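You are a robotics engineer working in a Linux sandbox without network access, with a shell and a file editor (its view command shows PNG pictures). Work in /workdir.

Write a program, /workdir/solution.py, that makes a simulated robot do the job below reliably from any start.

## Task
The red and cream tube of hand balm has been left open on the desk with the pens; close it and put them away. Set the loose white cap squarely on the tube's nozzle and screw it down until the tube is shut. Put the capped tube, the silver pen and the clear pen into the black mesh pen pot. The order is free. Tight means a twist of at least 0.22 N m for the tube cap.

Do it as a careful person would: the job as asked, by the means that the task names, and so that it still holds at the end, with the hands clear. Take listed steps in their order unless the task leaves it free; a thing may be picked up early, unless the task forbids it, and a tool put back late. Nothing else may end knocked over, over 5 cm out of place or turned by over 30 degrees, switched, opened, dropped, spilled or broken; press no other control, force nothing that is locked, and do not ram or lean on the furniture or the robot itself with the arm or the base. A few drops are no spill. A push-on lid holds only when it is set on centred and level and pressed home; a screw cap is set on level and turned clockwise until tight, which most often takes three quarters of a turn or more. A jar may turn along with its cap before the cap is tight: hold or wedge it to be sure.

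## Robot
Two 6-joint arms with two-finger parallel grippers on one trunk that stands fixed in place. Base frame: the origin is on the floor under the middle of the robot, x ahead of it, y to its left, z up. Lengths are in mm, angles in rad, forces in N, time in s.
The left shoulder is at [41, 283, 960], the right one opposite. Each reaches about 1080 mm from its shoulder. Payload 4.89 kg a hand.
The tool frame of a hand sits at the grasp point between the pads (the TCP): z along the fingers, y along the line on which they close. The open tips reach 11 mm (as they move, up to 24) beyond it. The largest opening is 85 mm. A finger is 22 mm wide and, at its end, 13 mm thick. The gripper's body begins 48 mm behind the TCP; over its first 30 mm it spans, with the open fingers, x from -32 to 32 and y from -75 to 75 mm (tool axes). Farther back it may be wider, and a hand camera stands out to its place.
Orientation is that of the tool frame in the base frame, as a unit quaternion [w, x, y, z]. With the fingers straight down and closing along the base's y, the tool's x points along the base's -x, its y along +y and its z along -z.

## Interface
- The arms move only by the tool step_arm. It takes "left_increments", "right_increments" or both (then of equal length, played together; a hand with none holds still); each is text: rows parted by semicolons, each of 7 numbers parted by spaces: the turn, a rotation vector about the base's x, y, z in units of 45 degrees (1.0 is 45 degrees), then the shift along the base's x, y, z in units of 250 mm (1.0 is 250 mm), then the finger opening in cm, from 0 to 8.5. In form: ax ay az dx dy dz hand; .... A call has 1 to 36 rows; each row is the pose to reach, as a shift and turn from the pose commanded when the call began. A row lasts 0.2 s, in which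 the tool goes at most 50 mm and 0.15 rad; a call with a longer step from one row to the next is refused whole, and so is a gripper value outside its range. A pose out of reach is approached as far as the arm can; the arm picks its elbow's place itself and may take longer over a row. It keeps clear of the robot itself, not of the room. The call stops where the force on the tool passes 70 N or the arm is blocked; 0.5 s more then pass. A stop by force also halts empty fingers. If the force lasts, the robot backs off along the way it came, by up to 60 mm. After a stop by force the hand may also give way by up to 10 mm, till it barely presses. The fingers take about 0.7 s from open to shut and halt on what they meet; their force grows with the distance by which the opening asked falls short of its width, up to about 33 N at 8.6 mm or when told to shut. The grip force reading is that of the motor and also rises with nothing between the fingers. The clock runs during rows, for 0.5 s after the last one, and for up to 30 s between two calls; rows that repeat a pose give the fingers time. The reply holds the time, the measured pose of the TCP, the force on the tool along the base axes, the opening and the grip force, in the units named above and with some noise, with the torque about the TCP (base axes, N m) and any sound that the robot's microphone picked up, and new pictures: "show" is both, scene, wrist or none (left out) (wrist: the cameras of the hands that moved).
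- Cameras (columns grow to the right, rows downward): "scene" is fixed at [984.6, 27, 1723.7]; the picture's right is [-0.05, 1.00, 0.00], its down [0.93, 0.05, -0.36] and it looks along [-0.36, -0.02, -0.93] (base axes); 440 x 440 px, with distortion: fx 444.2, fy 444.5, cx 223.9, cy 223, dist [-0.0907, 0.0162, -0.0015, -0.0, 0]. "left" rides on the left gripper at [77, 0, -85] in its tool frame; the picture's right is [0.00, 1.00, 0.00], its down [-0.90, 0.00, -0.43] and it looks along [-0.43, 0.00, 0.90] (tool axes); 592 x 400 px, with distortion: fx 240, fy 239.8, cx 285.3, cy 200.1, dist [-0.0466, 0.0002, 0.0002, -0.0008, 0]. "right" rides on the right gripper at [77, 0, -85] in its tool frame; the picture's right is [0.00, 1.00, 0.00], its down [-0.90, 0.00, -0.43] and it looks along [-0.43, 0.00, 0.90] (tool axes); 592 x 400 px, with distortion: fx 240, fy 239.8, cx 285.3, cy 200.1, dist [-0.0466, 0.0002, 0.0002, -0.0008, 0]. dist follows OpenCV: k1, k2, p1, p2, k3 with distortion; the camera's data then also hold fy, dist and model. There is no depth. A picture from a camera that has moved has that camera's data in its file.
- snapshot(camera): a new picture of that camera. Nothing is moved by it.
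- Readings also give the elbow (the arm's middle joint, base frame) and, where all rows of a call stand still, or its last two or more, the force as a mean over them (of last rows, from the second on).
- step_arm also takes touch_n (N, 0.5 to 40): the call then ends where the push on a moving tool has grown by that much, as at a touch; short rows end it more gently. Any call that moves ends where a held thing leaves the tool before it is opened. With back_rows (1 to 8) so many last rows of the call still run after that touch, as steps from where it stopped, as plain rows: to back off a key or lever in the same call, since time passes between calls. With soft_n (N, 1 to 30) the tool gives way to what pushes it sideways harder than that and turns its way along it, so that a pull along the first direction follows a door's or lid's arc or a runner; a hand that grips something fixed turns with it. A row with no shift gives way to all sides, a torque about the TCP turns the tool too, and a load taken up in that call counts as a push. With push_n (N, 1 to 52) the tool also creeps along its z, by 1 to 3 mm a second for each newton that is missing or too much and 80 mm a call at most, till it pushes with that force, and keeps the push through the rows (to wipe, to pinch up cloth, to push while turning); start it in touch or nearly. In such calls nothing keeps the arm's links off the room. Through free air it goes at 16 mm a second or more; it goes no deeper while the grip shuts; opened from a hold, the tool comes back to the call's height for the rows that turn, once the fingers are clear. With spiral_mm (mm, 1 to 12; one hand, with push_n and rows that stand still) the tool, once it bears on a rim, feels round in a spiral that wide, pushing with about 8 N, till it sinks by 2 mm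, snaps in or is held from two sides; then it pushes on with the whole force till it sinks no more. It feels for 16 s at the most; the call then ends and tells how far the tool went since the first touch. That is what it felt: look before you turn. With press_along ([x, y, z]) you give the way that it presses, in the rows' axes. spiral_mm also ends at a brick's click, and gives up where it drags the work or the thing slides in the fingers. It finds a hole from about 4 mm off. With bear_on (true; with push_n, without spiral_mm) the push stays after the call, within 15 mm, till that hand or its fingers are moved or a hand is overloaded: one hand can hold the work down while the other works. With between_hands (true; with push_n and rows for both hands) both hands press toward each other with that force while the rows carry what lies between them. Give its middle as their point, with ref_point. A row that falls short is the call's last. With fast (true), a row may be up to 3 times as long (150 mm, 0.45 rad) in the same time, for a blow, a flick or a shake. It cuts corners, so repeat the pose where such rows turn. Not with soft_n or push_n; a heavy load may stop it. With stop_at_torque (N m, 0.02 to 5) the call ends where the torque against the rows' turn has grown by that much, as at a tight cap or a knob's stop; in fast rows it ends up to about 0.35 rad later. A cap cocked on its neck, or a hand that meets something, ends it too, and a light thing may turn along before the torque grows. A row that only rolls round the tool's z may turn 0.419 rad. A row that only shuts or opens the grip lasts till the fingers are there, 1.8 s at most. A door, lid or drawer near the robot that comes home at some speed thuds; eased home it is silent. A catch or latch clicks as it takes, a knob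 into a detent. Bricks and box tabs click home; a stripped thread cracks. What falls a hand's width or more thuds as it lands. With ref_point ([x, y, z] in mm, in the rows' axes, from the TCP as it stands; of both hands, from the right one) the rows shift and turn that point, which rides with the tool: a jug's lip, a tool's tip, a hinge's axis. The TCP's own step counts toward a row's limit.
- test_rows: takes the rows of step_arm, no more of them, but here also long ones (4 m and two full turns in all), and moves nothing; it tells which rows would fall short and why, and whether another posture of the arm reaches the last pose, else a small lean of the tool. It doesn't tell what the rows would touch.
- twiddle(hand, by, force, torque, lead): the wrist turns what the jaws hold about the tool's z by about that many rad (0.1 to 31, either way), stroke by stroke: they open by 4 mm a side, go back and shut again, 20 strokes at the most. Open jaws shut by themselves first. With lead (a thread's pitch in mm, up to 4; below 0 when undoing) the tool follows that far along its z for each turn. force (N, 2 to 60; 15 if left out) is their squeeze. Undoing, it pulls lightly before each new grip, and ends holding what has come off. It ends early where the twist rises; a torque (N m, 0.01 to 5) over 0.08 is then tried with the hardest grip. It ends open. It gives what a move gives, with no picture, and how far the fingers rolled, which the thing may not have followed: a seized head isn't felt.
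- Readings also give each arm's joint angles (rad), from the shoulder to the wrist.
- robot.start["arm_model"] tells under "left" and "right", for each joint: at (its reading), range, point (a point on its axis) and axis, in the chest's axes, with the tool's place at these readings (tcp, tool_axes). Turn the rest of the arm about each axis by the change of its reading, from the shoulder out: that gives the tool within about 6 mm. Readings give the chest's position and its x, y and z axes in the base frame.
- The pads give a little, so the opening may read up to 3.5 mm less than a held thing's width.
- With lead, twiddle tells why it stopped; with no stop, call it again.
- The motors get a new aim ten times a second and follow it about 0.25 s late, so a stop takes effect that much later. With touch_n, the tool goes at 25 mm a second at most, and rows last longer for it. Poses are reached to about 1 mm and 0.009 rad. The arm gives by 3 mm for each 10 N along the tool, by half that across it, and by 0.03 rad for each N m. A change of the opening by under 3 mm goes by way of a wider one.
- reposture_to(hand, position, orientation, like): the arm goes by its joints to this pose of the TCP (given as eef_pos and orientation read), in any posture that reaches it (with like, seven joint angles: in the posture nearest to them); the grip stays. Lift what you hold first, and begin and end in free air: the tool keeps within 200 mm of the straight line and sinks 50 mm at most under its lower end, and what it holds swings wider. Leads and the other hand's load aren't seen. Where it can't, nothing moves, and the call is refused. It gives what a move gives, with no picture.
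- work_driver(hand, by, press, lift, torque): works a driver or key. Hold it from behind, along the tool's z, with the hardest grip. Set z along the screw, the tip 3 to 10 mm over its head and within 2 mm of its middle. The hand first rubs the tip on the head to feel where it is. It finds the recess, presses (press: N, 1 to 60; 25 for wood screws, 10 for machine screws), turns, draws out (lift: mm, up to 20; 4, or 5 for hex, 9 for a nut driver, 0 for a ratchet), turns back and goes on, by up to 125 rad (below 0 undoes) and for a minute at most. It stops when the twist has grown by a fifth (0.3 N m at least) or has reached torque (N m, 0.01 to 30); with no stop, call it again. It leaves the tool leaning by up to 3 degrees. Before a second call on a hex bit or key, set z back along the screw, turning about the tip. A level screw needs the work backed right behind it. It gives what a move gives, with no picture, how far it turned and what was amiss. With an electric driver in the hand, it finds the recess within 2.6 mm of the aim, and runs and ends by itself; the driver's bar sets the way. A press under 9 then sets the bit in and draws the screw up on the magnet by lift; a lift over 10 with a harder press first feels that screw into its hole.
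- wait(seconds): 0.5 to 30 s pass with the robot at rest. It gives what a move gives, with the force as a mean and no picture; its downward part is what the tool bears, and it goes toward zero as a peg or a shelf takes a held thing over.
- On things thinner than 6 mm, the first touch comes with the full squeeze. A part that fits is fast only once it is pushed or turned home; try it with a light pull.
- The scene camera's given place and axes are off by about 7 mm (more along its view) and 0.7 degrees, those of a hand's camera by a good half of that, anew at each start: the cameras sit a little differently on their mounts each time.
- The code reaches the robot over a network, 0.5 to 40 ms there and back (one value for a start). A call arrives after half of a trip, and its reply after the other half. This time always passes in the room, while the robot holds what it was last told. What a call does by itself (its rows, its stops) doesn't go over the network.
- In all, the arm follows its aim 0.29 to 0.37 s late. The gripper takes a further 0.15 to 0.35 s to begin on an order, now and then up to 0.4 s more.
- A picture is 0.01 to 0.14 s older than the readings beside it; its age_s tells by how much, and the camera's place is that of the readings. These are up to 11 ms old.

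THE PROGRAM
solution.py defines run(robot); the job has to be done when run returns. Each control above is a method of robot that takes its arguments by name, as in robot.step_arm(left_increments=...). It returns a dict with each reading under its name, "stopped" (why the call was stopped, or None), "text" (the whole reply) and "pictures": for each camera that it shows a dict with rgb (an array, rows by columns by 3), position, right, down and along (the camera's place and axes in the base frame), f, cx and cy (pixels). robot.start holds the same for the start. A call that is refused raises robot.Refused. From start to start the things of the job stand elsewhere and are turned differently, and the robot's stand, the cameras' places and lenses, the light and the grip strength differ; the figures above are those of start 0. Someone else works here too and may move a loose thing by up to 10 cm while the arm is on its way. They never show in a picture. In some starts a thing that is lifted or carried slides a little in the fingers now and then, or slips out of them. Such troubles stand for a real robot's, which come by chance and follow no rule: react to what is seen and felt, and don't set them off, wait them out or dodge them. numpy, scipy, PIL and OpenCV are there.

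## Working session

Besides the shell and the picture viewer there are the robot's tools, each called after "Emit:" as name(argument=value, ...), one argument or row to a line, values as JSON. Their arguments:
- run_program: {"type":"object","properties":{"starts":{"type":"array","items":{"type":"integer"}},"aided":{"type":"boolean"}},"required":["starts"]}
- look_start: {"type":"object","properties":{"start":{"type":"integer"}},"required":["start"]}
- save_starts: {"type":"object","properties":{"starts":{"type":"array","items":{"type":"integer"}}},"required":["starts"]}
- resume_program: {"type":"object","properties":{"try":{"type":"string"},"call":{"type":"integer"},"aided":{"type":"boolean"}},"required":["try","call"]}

Start 0 reads:
t: 0.0
left_eef_pos: [514.6, 222.3, 1134.7]
left_orientation: [0.0, 0.0, 1.0, 0.0]
left_wrist_force: [0.1, 0.3, 0.6]
left_ft_torque: [-0.05, 0.0, 0.0]
left_gripper_width: 85.1
left_grasp_force: 0.1
left_joint angles: [0.136, -0.035, 0.0, 1.627, 1.592, 1.571, 0.136]
left_elbow: [44.1, 415.6, 1386.6]
right_eef_pos: [519.5, -210.5, 1171.2]
right_orientation: [0.0, 0.0, 1.0, 0.0]
right_wrist_force: [-0.1, 0.2, 0.2]
right_ft_torque: [0.0, -0.04, 0.01]
right_gripper_width: 85.5
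right_grasp_force: 0.0
right_joint angles: [0.159, -0.01, 0.0, 1.508, 1.497, 1.571, 0.159]
right_elbow: [53.7, -414.1, 1382.6]
chest position: [-0.0, 0.0, 960.0]
chest axes: [[1.0, -0.0002, 0.0], [0.0002, 1.0, 0.0], [0.0, 0.0, 1.0]]
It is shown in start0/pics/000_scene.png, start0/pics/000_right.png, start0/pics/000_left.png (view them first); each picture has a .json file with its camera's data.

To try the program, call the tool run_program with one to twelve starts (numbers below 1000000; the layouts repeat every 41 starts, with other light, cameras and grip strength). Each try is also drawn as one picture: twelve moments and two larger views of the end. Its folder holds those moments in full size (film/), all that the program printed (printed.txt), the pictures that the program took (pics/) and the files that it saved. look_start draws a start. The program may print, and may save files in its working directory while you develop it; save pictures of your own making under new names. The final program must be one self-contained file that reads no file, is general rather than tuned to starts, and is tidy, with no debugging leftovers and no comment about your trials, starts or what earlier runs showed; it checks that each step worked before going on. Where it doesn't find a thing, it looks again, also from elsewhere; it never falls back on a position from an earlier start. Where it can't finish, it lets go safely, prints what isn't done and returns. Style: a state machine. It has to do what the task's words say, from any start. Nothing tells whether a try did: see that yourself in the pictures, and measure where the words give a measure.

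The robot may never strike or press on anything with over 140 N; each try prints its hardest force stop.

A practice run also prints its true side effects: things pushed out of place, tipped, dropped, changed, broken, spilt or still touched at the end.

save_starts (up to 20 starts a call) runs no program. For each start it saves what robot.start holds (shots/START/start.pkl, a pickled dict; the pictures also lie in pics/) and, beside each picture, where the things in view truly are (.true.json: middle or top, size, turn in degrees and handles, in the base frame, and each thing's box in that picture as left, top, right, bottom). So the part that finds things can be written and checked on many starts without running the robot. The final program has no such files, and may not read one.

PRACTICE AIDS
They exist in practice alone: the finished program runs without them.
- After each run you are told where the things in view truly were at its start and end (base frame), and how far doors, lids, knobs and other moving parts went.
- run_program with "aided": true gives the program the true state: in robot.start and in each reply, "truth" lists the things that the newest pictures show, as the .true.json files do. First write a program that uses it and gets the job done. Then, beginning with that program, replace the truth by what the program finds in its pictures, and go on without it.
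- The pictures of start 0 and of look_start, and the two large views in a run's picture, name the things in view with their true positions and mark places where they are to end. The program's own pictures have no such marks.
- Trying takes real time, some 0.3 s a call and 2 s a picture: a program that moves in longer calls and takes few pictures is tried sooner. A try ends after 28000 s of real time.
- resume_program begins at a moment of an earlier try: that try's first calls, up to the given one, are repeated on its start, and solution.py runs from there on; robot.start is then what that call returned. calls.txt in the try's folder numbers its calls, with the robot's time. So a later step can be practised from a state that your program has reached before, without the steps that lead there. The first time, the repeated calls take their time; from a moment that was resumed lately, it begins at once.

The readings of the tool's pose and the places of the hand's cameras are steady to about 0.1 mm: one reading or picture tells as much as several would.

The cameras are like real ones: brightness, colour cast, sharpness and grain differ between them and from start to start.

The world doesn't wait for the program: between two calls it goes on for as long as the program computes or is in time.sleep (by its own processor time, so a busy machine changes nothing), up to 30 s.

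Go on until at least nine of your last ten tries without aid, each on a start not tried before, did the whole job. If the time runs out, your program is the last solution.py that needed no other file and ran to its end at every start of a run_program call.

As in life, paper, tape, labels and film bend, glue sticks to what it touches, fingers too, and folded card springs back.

```bash
cd /workdir; ls -laR . | head -50; cat start0/pics/*.json; nproc; free -g; python3 -c "import cv2, numpy, scipy; print(cv2.__version__, numpy.__version__, scipy.__version__)"; pip list 2>/dev/null
```

```text
.:
total 16
drwxr-xr-x  4 agent agent 4096 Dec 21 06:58 .
drwxr-xr-x 22 root  root  4096 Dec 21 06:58 ..
drwxr-xr-x  2 agent agent 4096 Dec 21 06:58 pics
drwxr-xr-x  3 agent agent 4096 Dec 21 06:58 start0

./pics:
total 8
drwxr-xr-x 2 agent agent 4096 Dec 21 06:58 .
drwxr-xr-x 4 agent agent 4096 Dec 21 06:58 ..

./start0:
total 12
drwxr-xr-x 3 agent agent 4096 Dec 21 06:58 .
drwxr-xr-x 4 agent agent 4096 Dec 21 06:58 ..
drwxr-xr-x 2 agent agent 4096 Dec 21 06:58 pics

./start0/pics:
total 824
drwxr-xr-x 2 agent agent   4096 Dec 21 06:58 .
drwxr-xr-x 3 agent agent   4096 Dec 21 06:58 ..
-rw-r--r-- 1 agent agent    271 Jan  1  1970 000_left.json
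-rw-r--r-- 1 agent agent 296048 Jan  1  1970 000_left.png
-rw-r--r-- 1 agent agent    273 Jan  1  1970 000_right.json
-rw-r--r-- 1 agent agent 283166 Jan  1  1970 000_right.png
-rw-r--r-- 1 agent agent    272 Jan  1  1970 000_scene.json
-rw-r--r-- 1 agent agent 235819 Jan  1  1970 000_scene.png
{"position": [438.6, 222.8, 1219.4], "right": [0.0002, 1.0, -0.0003], "down": [0.9034, -0.0, 0.4289], "along": [0.4289, -0.0004, -0.9034], "f": 240.0, "cx": 285.3, "cy": 200.1, "fy": 239.8, "dist": [-0.0466, 0.0002, 0.0002, -0.0008, 0], "model": "radial", "age_s": 0.018}{"position": [442.6, -210.0, 1255.2], "right": [0.0001, 1.0, 0.0002], "down": [0.9034, -0.0002, 0.4289], "along": [0.4289, 0.0001, -0.9034], "f": 240.0, "cx": 285.3, "cy": 200.1, "fy": 239.8, "dist": [-0.0466, 0.0002, 0.0002, -0.0008, 0], "model": "radial", "age_s": 0.027}{"position": [984.6, 27.0, 1723.7], "right": [-0.0507, 0.9987, 0.0], "down": [0.9299, 0.0472, -0.3649], "along": [-0.3644, -0.0185, -0.9311], "f": 444.2, "cx": 223.9, "cy": 223.0, "fy": 444.5, "dist": [-0.0907, 0.0162, -0.0015, -0.0, 0], "model": "radial", "age_s": 0.041}2
               total        used        free      shared  buff/cache   available
Mem:               3           0           3           0           0           3
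Swap:              0           0           0
4.12.0 2.3.5 1.16.1
```

View /workdir/start0/pics/000_scene.png

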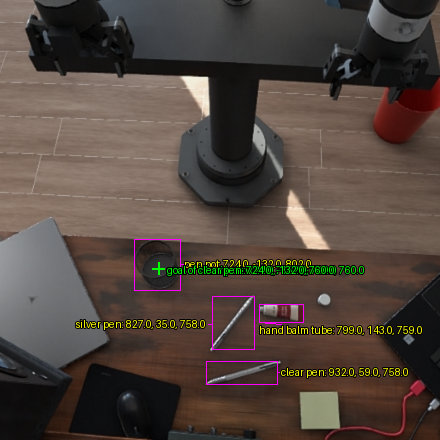

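View /workdir/start0/pics/000_right.png

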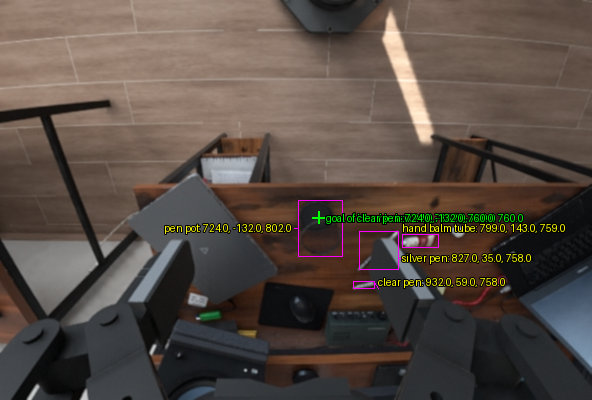

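View /workdir/start0/pics/000_left.png

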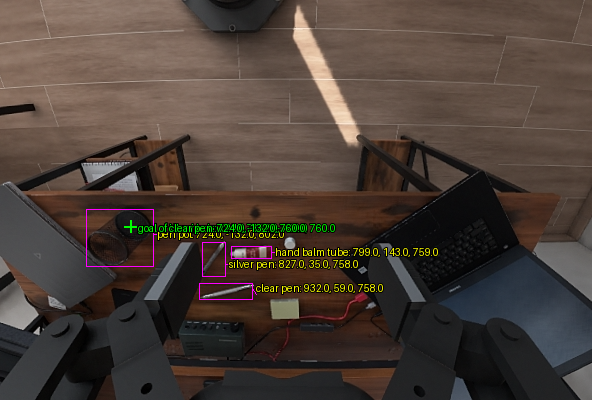

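Emit:
save_starts(
  starts=[0,1,2,3,4,5,6,7,8,9,10,11,12,13,14,15,16,17,18,19],
)

```text
shots/0: start.pkl, pics/000_scene.true.json, pics/000_right.true.json, pics/000_left.true.json
shots/1: start.pkl, pics/000_scene.true.json, pics/000_right.true.json, pics/000_left.true.json
shots/2: start.pkl, pics/000_scene.true.json, pics/000_right.true.json, pics/000_left.true.json
shots/3: start.pkl, pics/000_scene.true.json, pics/000_right.true.json, pics/000_left.true.json
shots/4: start.pkl, pics/000_scene.true.json, pics/000_right.true.json, pics/000_left.true.json
shots/5: start.pkl, pics/000_scene.true.json, pics/000_right.true.json, pics/000_left.true.json
shots/6: start.pkl, pics/000_scene.true.json, pics/000_right.true.json, pics/000_left.true.json
shots/7: start.pkl, pics/000_scene.true.json, pics/000_right.true.json, pics/000_left.true.json
shots/8: start.pkl, pics/000_scene.true.json, pics/000_right.true.json, pics/000_left.true.json
shots/9: start.pkl, pics/000_scene.true.json, pics/000_right.true.json, pics/000_left.true.json
shots/10: start.pkl, pics/000_scene.true.json, pics/000_right.true.json, pics/000_left.true.json
shots/11: start.pkl, pics/000_scene.true.json, pics/000_right.true.json, pics/000_left.true.json
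shots/12: start.pkl, pics/000_scene.true.json, pics/000_right.true.json, pics/000_left.true.json
shots/13: start.pkl, pics/000_scene.true.json, pics/000_right.true.json, pics/000_left.true.json
shots/14: start.pkl, pics/000_scene.true.json, pics/000_right.true.json, pics/000_left.true.json
shots/15: start.pkl, pics/000_scene.true.json, pics/000_right.true.json, pics/000_left.true.json
shots/16: start.pkl, pics/000_scene.true.json, pics/000_right.true.json, pics/000_left.true.json
shots/17: start.pkl, pics/000_scene.true.json, pics/000_right.true.json, pics/000_left.true.json
shots/18: start.pkl, pics/000_scene.true.json, pics/000_right.true.json, pics/000_left.true.json
shots/19: start.pkl, pics/000_scene.true.json, pics/000_right.true.json, pics/000_left.true.json
```

```bash
cd /workdir; ls -R shots/0; cat shots/0/pics/000_scene.true.json; echo; cat shots/1/pics/000_scene.true.json; echo; python3 -c "
import pickle,pprint
d=pickle.load(open('shots/0/start.pkl','rb'))
for k,v in d.items():
    if k=='pictures':
        for c,p in v.items():
            print(c,{a:(b.shape if a=='rgb' else b) for a,b in p.items()})
    else: print(k,':',v)
"
```

```text
shots/0:
pics
start.pkl

shots/0/pics:
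000_left.json
000_left.png
000_left.true.json
000_right.json
000_right.png
000_right.true.json
000_scene.json
000_scene.png
000_scene.true.json
{"time_s": 0.0, "things": [{"name": "hand balm tube", "centre": [799.0, 143.0, 759.0], "size": [36.0, 23.0, 85.0], "yaw": -1.0, "tilt": 82, "foot_top_z": [742.0, 777.0], "box": [259, 304, 303, 322]}, {"name": "pen pot", "centre": [724.0, -132.0, 802.0], "size": [80.0, 80.0, 98.0], "yaw": 34.0, "tilt": 0, "foot_top_z": [753.0, 851.0], "box": [134, 239, 180, 290]}, {"name": "silver pen", "centre": [827.0, 35.0, 758.0], "size": [136.0, 11.0, 9.0], "yaw": -35.0, "tilt": 0, "foot_top_z": [753.0, 762.0], "box": [212, 296, 254, 349]}, {"name": "clear pen", "centre": [932.0, 59.0, 758.0], "size": [148.0, 11.0, 9.0], "yaw": 109.0, "tilt": 0, "foot_top_z": [753.0, 762.0], "box": [206, 361, 277, 384]}]}
{"time_s": 0.0, "things": [{"name": "hand balm tube", "centre": [799.0, 93.0, 759.0], "size": [36.0, 23.0, 85.0], "yaw": -1.0, "tilt": 82, "foot_top_z": [742.0, 777.0], "box": [238, 249, 273, 285]}, {"name": "pen pot", "centre": [793.0, -30.0, 802.0], "size": [80.0, 80.0, 98.0], "yaw": -168.0, "tilt": 0, "foot_top_z": [753.0, 851.0], "box": [196, 283, 236, 324]}, {"name": "silver pen", "centre": [882.0, -87.0, 758.0], "size": [136.0, 11.0, 9.0], "yaw": 109.0, "tilt": 0, "foot_top_z": [753.0, 762.0], "box": [212, 323, 242, 383]}, {"name": "clear pen", "centre": [917.0, 131.0, 758.0], "size": [148.0, 11.0, 9.0], "yaw": 89.0, "tilt": 0, "foot_top_z": [753.0, 762.0], "box": [282, 267, 329, 317]}, {"name": "tube cap", "centre": [770.0, 180.0, 760.0], "size": [24.0, 24.0, 15.0], "yaw": -90.0, "tilt": 0, "foot_top_z": [753.0, 768.0], "box": [267, 226, 278, 237]}]}
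stopped : None
text : t: 0.0
left_eef_pos: [514.6, 222.3, 1134.7]
left_orientation: [0.0, 0.0, 1.0, 0.0]
left_wrist_force: [0.1, 0.3, 0.6]
left_ft_torque: [-0.05, 0.0, 0.0]
left_gripper_width: 85.1
left_grasp_force: 0.1
left_joint angles: [0.136, -0.035, 0.0, 1.627, 1.592, 1.571, 0.136]
left_elbow: [44.1, 415.6, 1386.6]
right_eef_pos: [519.5, -210.5, 1171.2]
right_orientation: [0.0, 0.0, 1.0, 0.0]
right_wrist_force: [-0.1, 0.2, 0.2]
right_ft_torque: [0.0, -0.04, 0.01]
right_gripper_width: 85.5
right_grasp_force: 0.0
right_joint angles: [0.159, -0.01, 0.0, 1.508, 1.497, 1.571, 0.159]
right_elbow: [53.7, -414.1, 1382.6]
chest position: [-0.0, 0.0, 960.0]
chest axes: [[1.0, -0.0002, 0.0], [0.0002, 1.0, 0.0], [0.0, 0.0, 1.0]]
t : 0.0
left_eef_pos : [514.6, 222.3, 1134.7]
left_orientation : [0.0, 0.0, 1.0, 0.0]
left_wrist_force : [0.1, 0.3, 0.6]
left_ft_torque : [-0.05, 0.0, 0.0]
left_gripper_width : 85.1
left_grasp_force : 0.1
left_joint angles : [0.136, -0.035, 0.0, 1.627, 1.592, 1.571, 0.136]
left_elbow : [44.1, 415.6, 1386.6]
right_eef_pos : [519.5, -210.5, 1171.2]
right_orientation : [0.0, 0.0, 1.0, 0.0]
right_wrist_force : [-0.1, 0.2, 0.2]
right_ft_torque : [0.0, -0.04, 0.01]
right_gripper_width : 85.5
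right_grasp_force : 0.0
right_joint angles : [0.159, -0.01, 0.0, 1.508, 1.497, 1.571, 0.159]
right_elbow : [53.7, -414.1, 1382.6]
chest position : [-0.0, 0.0, 960.0]
chest axes : [[1.0, -0.0002, 0.0], [0.0002, 1.0, 0.0], [0.0, 0.0, 1.0]]
scene {'position': array([ 984.6,   27. , 1723.7]), 'right': array([-0.0507,  0.9987,  0.    ]), 'down': array([ 0.9299,  0.0472, -0.3649]), 'along': array([-0.3644, -0.0185, -0.9311]), 'f': 444.2, 'cx': 223.9, 'cy': 223.0, 'fy': 444.5, 'dist': array([-0.0907,  0.0162, -0.0015, -0.    ,  0.    ]), 'model': 'radial', 'age_s': 0.041, 'rgb': (440, 440, 3)}
right {'position': array([ 442.6, -210. , 1255.2]), 'right': array([1.e-04, 1.e+00, 2.e-04]), 'down': array([ 9.034e-01, -2.000e-04,  4.289e-01]), 'along': array([ 4.289e-01,  1.000e-04, -9.034e-01]), 'f': 240.0, 'cx': 285.3, 'cy': 200.1, 'fy': 239.8, 'dist': array([-0.0466,  0.0002,  0.0002, -0.0008,  0.    ]), 'model': 'radial', 'age_s': 0.027, 'rgb': (400, 592, 3)}
left {'position': array([ 438.6,  222.8, 1219.4]), 'right': array([ 2.e-04,  1.e+00, -3.e-04]), 'down': array([ 0.9034, -0.    ,  0.4289]), 'along': array([ 4.289e-01, -4.000e-04, -9.034e-01]), 'f': 240.0, 'cx': 285.3, 'cy': 200.1, 'fy': 239.8, 'dist': array([-0.0466,  0.0002,  0.0002, -0.0008,  0.    ]), 'model': 'radial', 'age_s': 0.018, 'rgb': (400, 592, 3)}
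arm_model : {'left': {'at': [0.13631, -0.03473, 0.0, 1.62595, 1.59122, 1.5708, 0.13596], 'range': [[-2.96706, 2.96706], [-1.65806, 1.95477], [0.0, 0.0], [0.03491, 2.86234], [-1.15192, 4.76475], [-2.96706, 2.96706], [-3.05433, 3.05433]], 'point': [[60.0, 420.0, 0.0], [41.3, 283.3, 0.0], [41.3, 283.3, 0.0], [44.4, 415.1, 424.7], [432.7, 361.8, 416.8], [415.5, 236.0, 416.8], [514.5, 222.4, 316.8]], 'axis': [[0.0, 0.0, -1.0], [0.1358, 0.9907, 0.0], [0.0, 0.0, 0.0], [0.1358, 0.9907, 0.0], [-0.1358, -0.9907, 0.0], [0.9907, -0.1358, 0.0], [0.0, 0.0001, 1.0]], 'slides': [False, False, False, False, False, False, False], 'tcp': [514.5, 222.4, 174.7], 'tool_axes': [[-1.0, 0.0002, 0.0], [0.0002, 1.0, -0.0001], [0.0, -0.0001, -1.0]]}, 'right': {'at': [0.15917, -0.0096, 0.0, 1.50796, 1.49837, 1.5708, 0.15935], 'range': [[-2.96706, 2.96706], [-1.65806, 1.95477], [0.0, 0.0], [0.03491, 2.86234], [-1.15192, 4.76475], [-2.96706, 2.96706], [-3.05433, 3.05433]], 'point': [[60.0, -420.0, 0.0], [38.1, -283.7, 0.0], [38.1, -283.7, 0.0], [54.9, -413.7, 425.0], [440.9, -351.8, 453.4], [420.8, -226.4, 453.4], [519.5, -210.6, 353.4]], 'axis': [[0.0, 0.0, 1.0], [-0.1584, 0.9874, 0.0], [0.0, 0.0, 0.0], [-0.1584, 0.9874, 0.0], [0.1584, -0.9874, 0.0], [-0.9874, -0.1584, -0.0001], [0.0001, 0.0001, -1.0]], 'slides': [False, False, False, False, False, False, False], 'tcp': [519.5, -210.5, 211.3], 'tool_axes': [[-1.0, 0.0002, -0.0001], [0.0002, 1.0, 0.0001], [0.0001, 0.0001, -1.0]]}}
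```

Emit:
save_starts(
  starts=[20,21,22,23,24,25,26,27,28,29],
)

```text
shots/20: start.pkl, pics/000_scene.true.json, pics/000_right.true.json, pics/000_left.true.json
shots/21: start.pkl, pics/000_scene.true.json, pics/000_right.true.json, pics/000_left.true.json
shots/22: start.pkl, pics/000_scene.true.json, pics/000_right.true.json, pics/000_left.true.json
shots/23: start.pkl, pics/000_scene.true.json, pics/000_right.true.json, pics/000_left.true.json
shots/24: start.pkl, pics/000_scene.true.json, pics/000_right.true.json, pics/000_left.true.json
shots/25: start.pkl, pics/000_scene.true.json, pics/000_right.true.json, pics/000_left.true.json
shots/26: start.pkl, pics/000_scene.true.json, pics/000_right.true.json, pics/000_left.true.json
shots/27: start.pkl, pics/000_scene.true.json, pics/000_right.true.json, pics/000_left.true.json
shots/28: start.pkl, pics/000_scene.true.json, pics/000_right.true.json, pics/000_left.true.json
shots/29: start.pkl, pics/000_scene.true.json, pics/000_right.true.json, pics/000_left.true.json
```

```bash
cd /workdir; cat > summ.py <<'E'
import json,glob,pickle,sys
import numpy as np
for s in sorted(int(p.split('/')[1]) for p in glob.glob('shots/*')):
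    T={}
    for c in ['scene','left','right']:
        for t in json.load(open(f'shots/{s}/pics/000_{c}.true.json'))['things']: T[t['name']]=t
    d=pickle.load(open(f'shots/{s}/start.pkl','rb'))
    print(s,d['left_eef_pos'],d['right_eef_pos'],d['chest position'],d['pictures']['scene']['position'],d['pictures']['scene']['f'],d['pictures']['left']['f'])
    for k,t in T.items(): print('    ',k,t['centre'],t['size'],t['yaw'],t['tilt'],t['foot_top_z'])
E
python3 summ.py
python3 -c "
from PIL import Image
ims=[Image.open(f'shots/{s}/pics/000_scene.png') for s in range(20)]
for k in range(2):
    W=Image.new('RGB',(440*4,440*3))
    for i,im in enumerate(ims[k*12:k*12+12]): W.paste(im,((i%4)*440,(i//4)*440))
    W.save(f'pics/m{k}.png')
"
```

```text
0 [514.6, 222.3, 1134.7] [519.5, -210.5, 1171.2] [-0.0, 0.0, 960.0] [ 984.6   27.  1723.7] 444.2 240.0
     hand balm tube [799.0, 143.0, 759.0] [36.0, 23.0, 85.0] -1.0 82 [742.0, 777.0]
     pen pot [724.0, -132.0, 802.0] [80.0, 80.0, 98.0] 34.0 0 [753.0, 851.0]
     silver pen [827.0, 35.0, 758.0] [136.0, 11.0, 9.0] -35.0 0 [753.0, 762.0]
     clear pen [932.0, 59.0, 758.0] [148.0, 11.0, 9.0] 109.0 0 [753.0, 762.0]
1 [518.5, 212.9, 1123.5] [579.7, -223.8, 1169.7] [0.1, -0.2, 960.0] [ 816.1  -53.  1755.5] 440.2 240.0
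     hand balm tube [799.0, 93.0, 759.0] [36.0, 23.0, 85.0] -1.0 82 [742.0, 777.0]
     pen pot [793.0, -30.0, 802.0] [80.0, 80.0, 98.0] -168.0 0 [753.0, 851.0]
     silver pen [882.0, -87.0, 758.0] [136.0, 11.0, 9.0] 109.0 0 [753.0, 762.0]
     clear pen [917.0, 131.0, 758.0] [148.0, 11.0, 9.0] 89.0 0 [753.0, 762.0]
     tube cap [770.0, 180.0, 760.0] [24.0, 24.0, 15.0] -90.0 0 [753.0, 768.0]
2 [527.2, 189.9, 1091.4] [636.2, -306.4, 1089.3] [-0.0, 0.1, 960.1] [ 966.7  208.1 1735.2] 473.7 240.0
     hand balm tube [849.0, 93.0, 759.0] [36.0, 23.0, 85.0] -1.0 82 [742.0, 777.0]
     pen pot [801.0, -143.0, 802.0] [80.0, 80.0, 98.0] -121.0 0 [753.0, 851.0]
     silver pen [920.0, -58.0, 758.0] [136.0, 11.0, 9.0] -90.0 0 [753.0, 762.0]
     clear pen [1003.0, -29.0, 758.0] [148.0, 11.0, 9.0] 36.0 0 [753.0, 762.0]Traceback (most recent call last):
  File "/workdir/summ.py", line 9, in <module>
    for k,t in T.items(): print('    ',k,t['centre'],t['size'],t['yaw'],t['tilt'],t['foot_top_z'])
                                                     ~^^^^^^^^
KeyError: 'size'
```

```bash
cd /workdir; cat shots/2/pics/*.true.json; echo; sed -i "s/print('    ',k,t\['centre'\].*/print('    ',k,*[t.get(q) for q in ('centre','yaw','tilt')], {a:b for a,b in t.items() if a not in ('name','centre','yaw','tilt','box','size','foot_top_z')})/" summ.py; python3 summ.py
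```

```text
{"time_s": 0.0, "things": [{"name": "hand balm tube", "centre": [849.0, 93.0, 759.0], "size": [36.0, 23.0, 85.0], "yaw": -1.0, "tilt": 82, "foot_top_z": [742.0, 777.0], "box": [218, 270, 262, 285]}, {"name": "pen pot", "centre": [801.0, -143.0, 802.0], "size": [80.0, 80.0, 98.0], "yaw": -121.0, "tilt": 0, "foot_top_z": [753.0, 851.0], "box": [86, 243, 153, 308]}, {"name": "silver pen", "centre": [920.0, -58.0, 758.0], "size": [136.0, 11.0, 9.0], "yaw": -90.0, "tilt": 0, "foot_top_z": [753.0, 762.0], "box": [188, 297, 213, 301]}, {"name": "clear pen", "centre": [1003.0, -29.0, 758.0], "size": [148.0, 11.0, 9.0], "yaw": 36.0, "tilt": 0, "foot_top_z": [753.0, 762.0], "box": [184, 307, 222, 338]}, {"name": "bench side speaker level knob", "centre": [961.0, -462.0, 970.0], "handles": [[960.0, -462.0, 970.0]], "moves": "turns", "axis": [0.93, -0.37, 0.0], "pivot": [966.0, -464.0, 970.0], "now": 135.0, "shut_open": [0.0, 270.0]}, {"name": "grey laptop lid", "centre": [857.0, -450.0, 770.0], "handles": [[800.0, -361.0, 770.0]], "moves": "turns", "axis": [0.84, 0.54, 0.0], "pivot": [914.0, -538.0, 767.0], "now": -0.0, "shut_open": [0.0, 105.0], "box": [-42, 207, 97, 329]}, {"name": "grey laptop", "centre": [858.0, -451.0, 759.0], "size": [325.0, 217.0, 12.0], "yaw": -147.0, "tilt": 0, "foot_top_z": [753.0, 765.0], "box": [-24, 205, 99, 305]}, {"name": "tube cap", "centre": [820.0, 180.0, 760.0], "size": [24.0, 24.0, 15.0], "yaw": -90.0, "tilt": 0, "foot_top_z": [753.0, 768.0], "box": [275, 261, 287, 274]}]}{"time_s": 0.0, "things": [{"name": "hand balm tube", "centre": [849.0, 93.0, 759.0], "size": [36.0, 23.0, 85.0], "yaw": -1.0, "tilt": 82, "foot_top_z": [742.0, 777.0], "box": [449, 229, 491, 244]}, {"name": "pen pot", "centre": [801.0, -143.0, 802.0], "size": [80.0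, 80.0, 98.0], "yaw": -121.0, "tilt": 0, "foot_top_z": [753.0, 851.0], "box": [346, 199, 410, 264]}, {"name": "silver pen", "centre": [920.0, -58.0, 758.0], "size": [136.0, 11.0, 9.0], "yaw": -90.0, "tilt": 0, "foot_top_z": [753.0, 762.0], "box": [367, 261, 428, 267]}, {"name": "clear pen", "centre": [1003.0, -29.0, 758.0], "size": [148.0, 11.0, 9.0], "yaw": 36.0, "tilt": 0, "foot_top_z": [753.0, 762.0]}, {"name": "bench side speaker level knob", "centre": [961.0, -462.0, 970.0], "handles": [[960.0, -462.0, 970.0]], "moves": "turns", "axis": [0.93, -0.37, 0.0], "pivot": [966.0, -464.0, 970.0], "now": 135.0, "shut_open": [0.0, 270.0], "box": [185, 372, 191, 380]}, {"name": "grey laptop lid", "centre": [857.0, -450.0, 770.0], "handles": [[800.0, -361.0, 770.0]], "moves": "turns", "axis": [0.84, 0.54, 0.0], "pivot": [914.0, -538.0, 767.0], "now": -0.0, "shut_open": [0.0, 105.0], "box": [123, 154, 301, 311]}, {"name": "grey laptop", "centre": [858.0, -451.0, 759.0], "size": [325.0, 217.0, 12.0], "yaw": -147.0, "tilt": 0, "foot_top_z": [753.0, 765.0], "box": [126, 152, 301, 272]}, {"name": "tube cap", "centre": [820.0, 180.0, 760.0], "size": [24.0, 24.0, 15.0], "yaw": -90.0, "tilt": 0, "foot_top_z": [753.0, 768.0], "box": [507, 219, 523, 232]}]}{"time_s": 0.0, "things": [{"name": "hand balm tube", "centre": [849.0, 93.0, 759.0], "size": [36.0, 23.0, 85.0], "yaw": -1.0, "tilt": 82, "foot_top_z": [742.0, 777.0], "box": [183, 326, 226, 363]}, {"name": "pen pot", "centre": [801.0, -143.0, 802.0], "size": [80.0, 80.0, 98.0], "yaw": -121.0, "tilt": 0, "foot_top_z": [753.0, 851.0], "box": [103, 229, 150, 281]}, {"name": "silver pen", "centre": [920.0, -58.0, 758.0], "size": [136.0, 11.0, 9.0], "yaw": -90.0, "tilt": 0, "foot_top_z": [753.0, 762.0], "box": [100, 309, 153, 350]}, {"name":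 "clear pen", "centre": [1003.0, -29.0, 758.0], "size": [148.0, 11.0, 9.0], "yaw": 36.0, "tilt": 0, "foot_top_z": [753.0, 762.0], "box": [105, 333, 117, 410]}, {"name": "bench side speaker level knob", "centre": [961.0, -462.0, 970.0], "handles": [[960.0, -462.0, 970.0]], "moves": "turns", "axis": [0.93, -0.37, 0.0], "pivot": [966.0, -464.0, 970.0], "now": 135.0, "shut_open": [0.0, 270.0]}, {"name": "grey laptop lid", "centre": [857.0, -450.0, 770.0], "handles": [[800.0, -361.0, 770.0]], "moves": "turns", "axis": [0.84, 0.54, 0.0], "pivot": [914.0, -538.0, 767.0], "now": -0.0, "shut_open": [0.0, 105.0], "box": [-5, 145, 69, 277]}, {"name": "grey laptop", "centre": [858.0, -451.0, 759.0], "size": [325.0, 217.0, 12.0], "yaw": -147.0, "tilt": 0, "foot_top_z": [753.0, 765.0], "box": [-5, 151, 71, 278]}, {"name": "tube cap", "centre": [820.0, 180.0, 760.0], "size": [24.0, 24.0, 15.0], "yaw": -90.0, "tilt": 0, "foot_top_z": [753.0, 768.0], "box": [242, 350, 254, 363]}]}
0 [514.6, 222.3, 1134.7] [519.5, -210.5, 1171.2] [-0.0, 0.0, 960.0] [ 984.6   27.  1723.7] 444.2 240.0
     hand balm tube [799.0, 143.0, 759.0] -1.0 82 {}
     pen pot [724.0, -132.0, 802.0] 34.0 0 {}
     silver pen [827.0, 35.0, 758.0] -35.0 0 {}
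     clear pen [932.0, 59.0, 758.0] 109.0 0 {}
1 [518.5, 212.9, 1123.5] [579.7, -223.8, 1169.7] [0.1, -0.2, 960.0] [ 816.1  -53.  1755.5] 440.2 240.0
     hand balm tube [799.0, 93.0, 759.0] -1.0 82 {}
     pen pot [793.0, -30.0, 802.0] -168.0 0 {}
     silver pen [882.0, -87.0, 758.0] 109.0 0 {}
     clear pen [917.0, 131.0, 758.0] 89.0 0 {}
     tube cap [770.0, 180.0, 760.0] -90.0 0 {}
2 [527.2, 189.9, 1091.4] [636.2, -306.4, 1089.3] [-0.0, 0.1, 960.1] [ 966.7  208.1 1735.2] 473.7 240.0
     hand balm tube [849.0, 93.0, 759.0] -1.0 82 {}
     pen pot [801.0, -143.0, 802.0] -121.0 0 {}
     silver pen [920.0, -58.0, 758.0] -90.0 0 {}
     clear pen [1003.0, -29.0, 758.0] 36.0 0 {}
     bench side speaker level knob [961.0, -462.0, 970.0] None None {'handles': [[960.0, -462.0, 970.0]], 'moves': 'turns', 'axis': [0.93, -0.37, 0.0], 'pivot': [966.0, -464.0, 970.0], 'now': 135.0, 'shut_open': [0.0, 270.0]}
     grey laptop lid [857.0, -450.0, 770.0] None None {'handles': [[800.0, -361.0, 770.0]], 'moves': 'turns', 'axis': [0.84, 0.54, 0.0], 'pivot': [914.0, -538.0, 767.0], 'now': -0.0, 'shut_open': [0.0, 105.0]}
     grey laptop [858.0, -451.0, 759.0] -147.0 0 {}
     tube cap [820.0, 180.0, 760.0] -90.0 0 {}
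3 [573.4, 261.1, 1116.6] [542.6, -140.5, 1088.0] [0.0, -0.1, 960.0] [1004.6   48.3 1746.9] 443.4 240.0
     hand balm tube [899.0, 93.0, 759.0] -1.0 82 {}
     pen pot [820.0, -186.0, 802.0] -168.0 0 {}
     silver pen [986.0, -39.0, 758.0] -153.0 0 {}
     clear pen [1004.0, 180.0, 758.0] -71.0 0 {}
4 [516.1, 219.0, 1095.4] [541.2, -311.8, 1168.4] [0.2, -0.3, 960.0] [ 893.7 -149.6 1787. ] 413.2 240.0
     hand balm tube [849.0, 43.0, 759.0] -1.0 82 {}
     pen pot [921.0, -220.0, 802.0] 49.0 0 {}
     silver pen [927.0, -100.0, 758.0] 24.0 0 {}
     clear pen [969.0, 30.0, 758.0] -89.0 0 {}
5 [585.4, 334.0, 1147.3] [540.4, -148.7, 1070.9] [-0.1, 0.1, 960.0] [ 976.6  -78.9 1720.8] 387.6 240.0
     hand balm tube [799.0, 93.0, 759.0] -1.0 82 {}
     pen pot [747.0, -43.0, 802.0] 46.0 0 {}
     silver pen [873.0, -105.0, 758.0] 75.0 0 {}
     clear pen [947.0, 39.0, 758.0] 130.0 0 {}
6 [610.9, 366.9, 1078.5] [619.5, -261.1, 1091.8] [-0.1, -0.1, 960.2] [1030.8   45.6 1731.4] 384.5 240.0
     hand balm tube [849.0, 143.0, 759.0] -1.0 82 {}
     pen pot [779.0, -111.0, 802.0] -100.0 0 {}
     silver pen [883.0, -59.0, 758.0] -106.0 0 {}
     clear pen [978.0, 65.0, 758.0] 99.0 0 {}
     bench side speaker level knob [961.0, -412.0, 970.0] None None {'handles': [[960.0, -412.0, 970.0]], 'moves': 'turns', 'axis': [0.93, -0.37, 0.0], 'pivot': [966.0, -414.0, 970.0], 'now': 135.0, 'shut_open': [0.0, 270.0]}
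     tube cap [820.0, 230.0, 760.0] -90.0 0 {}
     bench side speaker power button [1022.0, -271.0, 968.0] None None {'handles': [[1020.0, -270.0, 968.0]], 'moves': 'slides', 'axis': [0.93, -0.37, 0.0], 'now': -0.0, 'shut_open': [0.0, 2.0]}
     grey laptop lid [857.0, -400.0, 770.0] None None {'handles': [[800.0, -311.0, 770.0]], 'moves': 'turns', 'axis': [0.84, 0.54, 0.0], 'pivot': [914.0, -488.0, 767.0], 'now': -0.0, 'shut_open': [0.0, 105.0]}
     grey laptop [858.0, -401.0, 759.0] -147.0 0 {}
     laptop space key [840.0, 567.0, 766.0] None None {'handles': [[840.0, 567.0, 767.0]], 'moves': 'slides', 'axis': [0.0, 0.0, -1.0], 'now': -0.0, 'shut_open': [0.0, 1.0]}
     laptop alt key [795.0, 618.0, 766.0] None None {'handles': [[795.0, 618.0, 767.0]], 'moves': 'slides', 'axis': [0.0, 0.0, -1.0], 'now': -0.0, 'shut_open': [0.0, 1.0]}
     laptop second alt key [887.0, 515.0, 766.0] None None {'handles': [[887.0, 515.0, 767.0]], 'moves': 'slides', 'axis': [0.0, 0.0, -1.0], 'now': -0.0, 'shut_open': [0.0, 1.0]}
     laptop sys key [780.0, 636.0, 766.0] None None {'handles': [[780.0, 636.0, 767.0]], 'moves': 'slides', 'axis': [0.0, 0.0, -1.0], 'now': -0.0, 'shut_open': [0.0, 1.0]}
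     black laptop [852.0, 565.0, 759.0] -48.0 0 {}
     laptop fn key [906.0, 494.0, 766.0] None None {'handles': [[906.0, 494.0, 767.0]], 'moves': 'slides', 'axis': [0.0, 0.0, -1.0], 'now': -0.0, 'shut_open': [0.0, 1.0]}
     laptop letter b key [851.0, 583.0, 766.0] None None {'handles': [[851.0, 583.0, 767.0]], 'moves': 'slides', 'axis': [0.0, 0.0, -1.0], 'now': -0.0, 'shut_open': [0.0, 1.0]}
7 [643.4, 419.7, 1115.9] [543.6, -135.8, 1101.4] [0.1, 0.0, 960.1] [ 958.   244.1 1760.7] 441.1 240.0
     hand balm tube [799.0, 143.0, 759.0] -1.0 82 {}
     pen pot [756.0, -42.0, 802.0] -102.0 0 {}
     silver pen [957.0, 48.0, 758.0] -24.0 0 {}
     clear pen [894.0, 223.0, 758.0] -119.0 0 {}
     laptop space key [790.0, 567.0, 766.0] None None {'handles': [[790.0, 567.0, 767.0]], 'moves': 'slides', 'axis': [0.0, 0.0, -1.0], 'now': -0.0, 'shut_open': [0.0, 1.0]}
     laptop second alt key [837.0, 515.0, 766.0] None None {'handles': [[837.0, 515.0, 767.0]], 'moves': 'slides', 'axis': [0.0, 0.0, -1.0], 'now': -0.0, 'shut_open': [0.0, 1.0]}
     laptop alt key [745.0, 618.0, 766.0] None None {'handles': [[745.0, 618.0, 767.0]], 'moves': 'slides', 'axis': [0.0, 0.0, -1.0], 'now': -0.0, 'shut_open': [0.0, 1.0]}
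     laptop fn key [856.0, 494.0, 766.0] None None {'handles': [[856.0, 494.0, 767.0]], 'moves': 'slides', 'axis': [0.0, 0.0, -1.0], 'now': -0.0, 'shut_open': [0.0, 1.0]}
     black laptop [802.0, 565.0, 759.0] -48.0 0 {}
     laptop letter n key [814.0, 569.0, 766.0] None None {'handles': [[814.0, 569.0, 767.0]], 'moves': 'slides', 'axis': [0.0, 0.0, -1.0], 'now': -0.0, 'shut_open': [0.0, 1.0]}
     laptop letter b key [801.0, 583.0, 766.0] None None {'handles': [[801.0, 583.0, 767.0]], 'moves': 'slides', 'axis': [0.0, 0.0, -1.0], 'now': -0.0, 'shut_open': [0.0, 1.0]}
     laptop letter m key [826.0, 555.0, 766.0] None None {'handles': [[826.0, 555.0, 767.0]], 'moves': 'slides', 'axis': [0.0, 0.0, -1.0], 'now': -0.0, 'shut_open': [0.0, 1.0]}
     laptop letter v key [789.0, 598.0, 766.0] None None {'handles': [[789.0, 598.0, 767.0]], 'moves': 'slides', 'axis': [0.0, 0.0, -1.0], 'now': -0.0, 'shut_open': [0.0, 1.0]}
     laptop comma key [839.0, 541.0, 766.0] None None {'handles': [[839.0, 541.0, 767.0]], 'moves': 'slides', 'axis': [0.0, 0.0, -1.0], 'now': -0.0, 'shut_open': [0.0, 1.0]}
     laptop sys key [730.0, 636.0, 766.0] None None {'handles': [[730.0, 636.0, 767.0]], 'moves': 'slides', 'axis': [0.0, 0.0, -1.0], 'now': -0.0, 'shut_open': [0.0, 1.0]}
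     laptop letter c key [776.0, 612.0, 766.0] None None {'handles': [[776.0, 612.0, 767.0]], 'moves': 'slides', 'axis': [0.0, 0.0, -1.0], 'now': -0.0, 'shut_open': [0.0, 1.0]}
8 [482.7, 284.7, 1100.8] [611.1, -257.1, 1136.4] [-0.1, 0.0, 959.9] [ 940.6  149.7 1791.3] 393.1 240.0
     hand balm tube [899.0, 93.0, 759.0] -1.0 82 {}
     pen pot [858.0, -27.0, 802.0] -51.0 0 {}
     silver pen [970.0, -58.0, 758.0] -90.0 0 {}
     clear pen [1022.0, -10.0, 758.0] -80.0 0 {}
9 [551.9, 245.8, 1123.9] [562.8, -297.7, 1107.7] [0.2, 0.0, 960.0] [ 797.2  129.2 1768. ] 463.0 240.0
     hand balm tube [799.0, 93.0, 759.0] -1.0 82 {}
     pen pot [785.0, -136.0, 802.0] 157.0 0 {}
     silver pen [912.0, -148.0, 758.0] -84.0 0 {}
     clear pen [956.0, 36.0, 758.0] 68.0 0 {}
     bench side speaker level knob [911.0, -462.0, 970.0] None None {'handles': [[910.0, -462.0, 970.0]], 'moves': 'turns', 'axis': [0.93, -0.37, 0.0], 'pivot': [916.0, -464.0, 970.0], 'now': 135.0, 'shut_open': [0.0, 270.0]}
     tube cap [770.0, 180.0, 760.0] -90.0 0 {}
     bench side speaker power button [972.0, -321.0, 968.0] None None {'handles': [[970.0, -320.0, 968.0]], 'moves': 'slides', 'axis': [0.93, -0.37, 0.0], 'now': -0.0, 'shut_open': [0.0, 2.0]}
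     grey laptop lid [807.0, -450.0, 770.0] None None {'handles': [[750.0, -361.0, 770.0]], 'moves': 'turns', 'axis': [0.84, 0.54, 0.0], 'pivot': [864.0, -538.0, 767.0], 'now': -0.0, 'shut_open': [0.0, 105.0]}
10 [512.0, 228.4, 1079.3] [528.3, -187.0, 1069.5] [0.1, -0.2, 960.0] [ 880.4  157.4 1752.3] 488.9 240.0
     hand balm tube [849.0, 93.0, 759.0] -1.0 82 {}
     pen pot [813.0, -131.0, 802.0] 139.0 0 {}
     silver pen [933.0, -94.0, 758.0] -121.0 0 {}
     clear pen [979.0, -7.0, 758.0] -3.0 0 {}
     tube cap [820.0, 180.0, 760.0] -90.0 0 {}
11 [524.8, 196.8, 1089.9] [568.3, -216.7, 1160.6] [0.2, -0.0, 960.1] [ 935.5   57.  1739.8] 424.9 240.0
     hand balm tube [899.0, 93.0, 759.0] -1.0 82 {}
     pen pot [792.0, -50.0, 802.0] -118.0 0 {}
     silver pen [921.0, -142.0, 758.0] 99.0 0 {}
     clear pen [982.0, 106.0, 758.0] 118.0 0 {}
12 [590.9, 360.3, 1158.9] [542.9, -139.3, 1066.6] [-0.0, 0.1, 960.1] [ 949.7 -125.2 1707.3] 387.2 240.0
     hand balm tube [799.0, 143.0, 759.0] -1.0 82 {}
     pen pot [745.0, -83.0, 802.0] -13.0 0 {}
     silver pen [864.0, -92.0, 758.0] 91.0 0 {}
     clear pen [957.0, 32.0, 758.0] 67.0 0 {}
13 [496.3, 260.8, 1133.9] [511.7, -228.5, 1090.2] [-0.0, 0.0, 959.9] [1092.1 -114.4 1759.2] 377.3 240.0
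     hand balm tube [849.0, 93.0, 759.0] -1.0 82 {}
     pen pot [793.0, -150.0, 802.0] -136.0 0 {}
     silver pen [908.0, -121.0, 758.0] -101.0 0 {}
     clear pen [1023.0, -40.0, 758.0] -134.0 0 {}
14 [569.1, 278.0, 1115.5] [533.9, -170.4, 1075.8] [0.0, 0.2, 960.0] [ 778.2   85.4 1782.2] 525.1 240.0
     hand balm tube [849.0, 93.0, 759.0] -1.0 82 {}
     pen pot [818.0, -85.0, 802.0] -86.0 0 {}
     silver pen [956.0, -158.0, 758.0] 96.0 0 {}
     clear pen [979.0, 43.0, 758.0] -149.0 0 {}
     tube cap [820.0, 180.0, 760.0] -90.0 0 {}
15 [501.9, 249.6, 1157.3] [510.2, -231.6, 1128.1] [0.0, 0.0, 960.1] [ 880.1 -164.9 1723.5] 408.6 240.0
     hand balm tube [799.0, 43.0, 759.0] -1.0 82 {}
     pen pot [690.0, -49.0, 802.0] -39.0 0 {}
     silver pen [866.0, -57.0, 758.0] -102.0 0 {}
     clear pen [925.0, 38.0, 758.0] 90.0 0 {}
16 [571.8, 200.5, 1162.8] [621.2, -292.1, 1071.6] [-0.0, -0.2, 960.2] [ 959.4   63.2 1803.6] 419.2 240.0
     hand balm tube [899.0, 43.0, 759.0] -1.0 82 {}
     pen pot [896.0, -104.0, 802.0] 136.0 0 {}
     silver pen [1006.0, -140.0, 758.0] 90.0 0 {}
     clear pen [1022.0, 38.0, 758.0] -175.0 0 {}
17 [498.4, 256.4, 1121.9] [531.7, -177.5, 1126.6] [0.0, 0.1, 959.8] [ 959.7 -234.4 1759.5] 378.5 240.0
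     hand balm tube [899.0, 93.0, 759.0] -1.0 82 {}
     pen pot [839.0, -203.0, 802.0] -36.0 0 {}
     silver pen [972.0, -116.0, 758.0] 69.0 0 {}
     clear pen [985.0, 60.0, 758.0] -133.0 0 {}
18 [588.9, 351.6, 1171.9] [514.4, -223.2, 1157.6] [0.0, -0.1, 959.8] [ 847.8  -72.3 1816.1] 401.2 240.0
     hand balm tube [899.0, 93.0, 759.0] -1.0 82 {}
     pen pot [851.0, -143.0, 802.0] 152.0 0 {}
     silver pen [927.0, 2.0, 758.0] -19.0 0 {}
     clear pen [983.0, 172.0, 758.0] 98.0 0 {}
19 [552.8, 340.8, 1154.2] [526.6, -192.1, 1167.6] [-0.0, -0.0, 960.0] [ 991.2  251.  1805.8] 399.9 240.0
     hand balm tube [899.0, 143.0, 759.0] -1.0 82 {}
     pen pot [869.0, -37.0, 802.0] 168.0 0 {}
     silver pen [1009.0, -44.0, 758.0] 11.0 0 {}
     clear pen [1009.0, 86.0, 758.0] -15.0 0 {}
20 [491.3, 269.9, 1072.6] [465.2, -92.7, 1149.4] [-0.2, 0.2, 960.2] [ 882.5   52.8 1753.5] 431.4 240.0
     hand balm tube [899.0, 143.0, 759.0] -1.0 82 {}
     pen pot [824.0, -104.0, 802.0] 36.0 0 {}
     silver pen [918.0, 45.0, 758.0] 153.0 0 {}
     clear pen [963.0, 168.0, 758.0] -99.0 0 {}
21 [535.7, 267.1, 1111.5] [527.9, -188.3, 1137.0] [-0.1, 0.0, 960.0] [ 930.9  -96.5 1760.8] 414.4 240.0
     hand balm tube [849.0, 93.0, 759.0] -1.0 82 {}
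     pen pot [808.0, -42.0, 802.0] 8.0 0 {}
     silver pen [975.0, 6.0, 758.0] 49.0 0 {}
     clear pen [936.0, 186.0, 758.0] -94.0 0 {}
22 [570.0, 247.9, 1100.0] [561.6, -249.7, 1141.8] [-0.0, -0.2, 960.0] [ 922.3    6.8 1787.3] 411.6 240.0
     hand balm tube [849.0, 93.0, 759.0] -1.0 82 {}
     pen pot [770.0, 10.0, 802.0] 8.0 0 {}
     silver pen [997.0, -26.0, 758.0] -75.0 0 {}
     clear pen [1005.0, 78.0, 758.0] 175.0 0 {}
     tube cap [820.0, 180.0, 760.0] -90.0 0 {}
23 [517.6, 214.7, 1163.5] [535.1, -166.8, 1130.4] [-0.1, 0.1, 960.0] [ 903.9  108.8 1754.1] 428.1 240.0
     hand balm tube [849.0, 143.0, 759.0] -1.0 82 {}
     pen pot [885.0, -134.0, 802.0] 63.0 0 {}
     silver pen [921.0, -40.0, 758.0] -175.0 0 {}
     clear pen [891.0, 13.0, 758.0] -170.0 0 {}
24 [604.3, 222.3, 1093.9] [529.6, -183.4, 1147.1] [-0.1, 0.1, 959.9] [1120.1  -80.3 1722.6] 415.1 240.0
     hand balm tube [899.0, 93.0, 759.0] -1.0 82 {}
     pen pot [853.0, -20.0, 802.0] 156.0 0 {}
     silver pen [970.0, -58.0, 758.0] -90.0 0 {}
     clear pen [1033.0, -19.0, 758.0] -63.0 0 {}
     tube cap [870.0, 180.0, 760.0] -90.0 0 {}
25 [511.2, 230.1, 1098.3] [595.8, -235.8, 1068.7] [-0.0, 0.1, 960.0] [ 822.8 -213.1 1781.2] 488.3 240.0
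     hand balm tube [899.0, 93.0, 759.0] -1.0 82 {}
     pen pot [916.0, -81.0, 802.0] -161.0 0 {}
     silver pen [1043.0, -40.0, 758.0] -142.0 0 {}
     clear pen [1012.0, 131.0, 758.0] -80.0 0 {}
26 [563.3, 253.5, 1114.3] [554.2, -251.4, 1118.8] [-0.0, -0.1, 959.8] [ 892.8  302.2 1743.3] 479.8 240.0
     hand balm tube [849.0, 43.0, 759.0] -1.0 82 {}
     pen pot [804.0, -233.0, 802.0] -79.0 0 {}
     silver pen [889.0, -153.0, 758.0] 87.0 0 {}
     clear pen [1017.0, -91.0, 758.0] 31.0 0 {}
27 [608.6, 374.4, 1103.8] [678.6, -305.4, 1069.7] [-0.2, 0.1, 960.0] [1030.   224.1 1782.5] 397.1 240.0
     hand balm tube [899.0, 93.0, 759.0] -1.0 82 {}
     pen pot [812.0, -113.0, 802.0] 12.0 0 {}
     silver pen [1028.0, -51.0, 758.0] -58.0 0 {}
     clear pen [987.0, 154.0, 758.0] 107.0 0 {}
     grey laptop lid [907.0, -450.0, 770.0] None None {'handles': [[850.0, -361.0, 770.0]], 'moves': 'turns', 'axis': [0.84, 0.54, 0.0], 'pivot': [964.0, -538.0, 767.0], 'now': -0.0, 'shut_open': [0.0, 105.0]}
     grey laptop [908.0, -451.0, 759.0] -147.0 0 {}
28 [651.2, 376.2, 1078.3] [566.6, -211.6, 1064.6] [0.0, -0.1, 960.0] [ 711.9  187.9 1782.2] 513.1 240.0
     hand balm tube [849.0, 143.0, 759.0] -1.0 82 {}
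     pen pot [843.0, -55.0, 802.0] 0.0 0 {}
     silver pen [965.0, 93.0, 758.0] -49.0 0 {}
     clear pen [935.0, 231.0, 758.0] 113.0 0 {}
     tube cap [820.0, 230.0, 760.0] -90.0 0 {}
     laptop space key [840.0, 567.0, 766.0] None None {'handles': [[840.0, 567.0, 767.0]], 'moves': 'slides', 'axis': [0.0, 0.0, -1.0], 'now': -0.0, 'shut_open': [0.0, 1.0]}
     laptop second alt key [887.0, 515.0, 766.0] None None {'handles': [[887.0, 515.0, 767.0]], 'moves': 'slides', 'axis': [0.0, 0.0, -1.0], 'now': -0.0, 'shut_open': [0.0, 1.0]}
     laptop fn key [906.0, 494.0, 766.0] None None {'handles': [[906.0, 494.0, 767.0]], 'moves': 'slides', 'axis': [0.0, 0.0, -1.0], 'now': -0.0, 'shut_open': [0.0, 1.0]}
     laptop alt key [795.0, 618.0, 766.0] None None {'handles': [[795.0, 618.0, 767.0]], 'moves': 'slides', 'axis': [0.0, 0.0, -1.0], 'now': -0.0, 'shut_open': [0.0, 1.0]}
     black laptop [852.0, 565.0, 759.0] -48.0 0 {}
     laptop letter n key [864.0, 569.0, 766.0] None None {'handles': [[864.0, 569.0, 767.0]], 'moves': 'slides', 'axis': [0.0, 0.0, -1.0], 'now': -0.0, 'shut_open': [0.0, 1.0]}
     laptop letter m key [876.0, 555.0, 766.0] None None {'handles': [[876.0, 555.0, 767.0]], 'moves': 'slides', 'axis': [0.0, 0.0, -1.0], 'now': -0.0, 'shut_open': [0.0, 1.0]}
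     laptop letter b key [851.0, 583.0, 766.0] None None {'handles': [[851.0, 583.0, 767.0]], 'moves': 'slides', 'axis': [0.0, 0.0, -1.0], 'now': -0.0, 'shut_open': [0.0, 1.0]}
     laptop comma key [889.0, 541.0, 766.0] None None {'handles': [[889.0, 541.0, 767.0]], 'moves': 'slides', 'axis': [0.0, 0.0, -1.0], 'now': -0.0, 'shut_open': [0.0, 1.0]}
     laptop sys key [780.0, 636.0, 766.0] None None {'handles': [[780.0, 636.0, 767.0]], 'moves': 'slides', 'axis': [0.0, 0.0, -1.0], 'now': -0.0, 'shut_open': [0.0, 1.0]}
     laptop letter v key [839.0, 598.0, 766.0] None None {'handles': [[839.0, 598.0, 767.0]], 'moves': 'slides', 'axis': [0.0, 0.0, -1.0], 'now': -0.0, 'shut_open': [0.0, 1.0]}
29 [562.4, 265.2, 1104.0] [537.7, -303.8, 1098.3] [-0.2, 0.0, 959.9] [ 922.7  -86.9 1763. ] 354.7 240.0
     hand balm tube [799.0, 43.0, 759.0] -1.0 82 {}
     pen pot [716.0, -83.0, 802.0] -155.0 0 {}
     silver pen [862.0, -230.0, 758.0] 79.0 0 {}
     clear pen [935.0, 26.0, 758.0] -3.0 0 {}
     tube cap [770.0, 130.0, 760.0] -90.0 0 {}
     bench side speaker level knob [911.0, -512.0, 970.0] None None {'handles': [[910.0, -512.0, 970.0]], 'moves': 'turns', 'axis': [0.93, -0.37, 0.0], 'pivot': [916.0, -514.0, 970.0], 'now': 135.0, 'shut_open': [0.0, 270.0]}
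```

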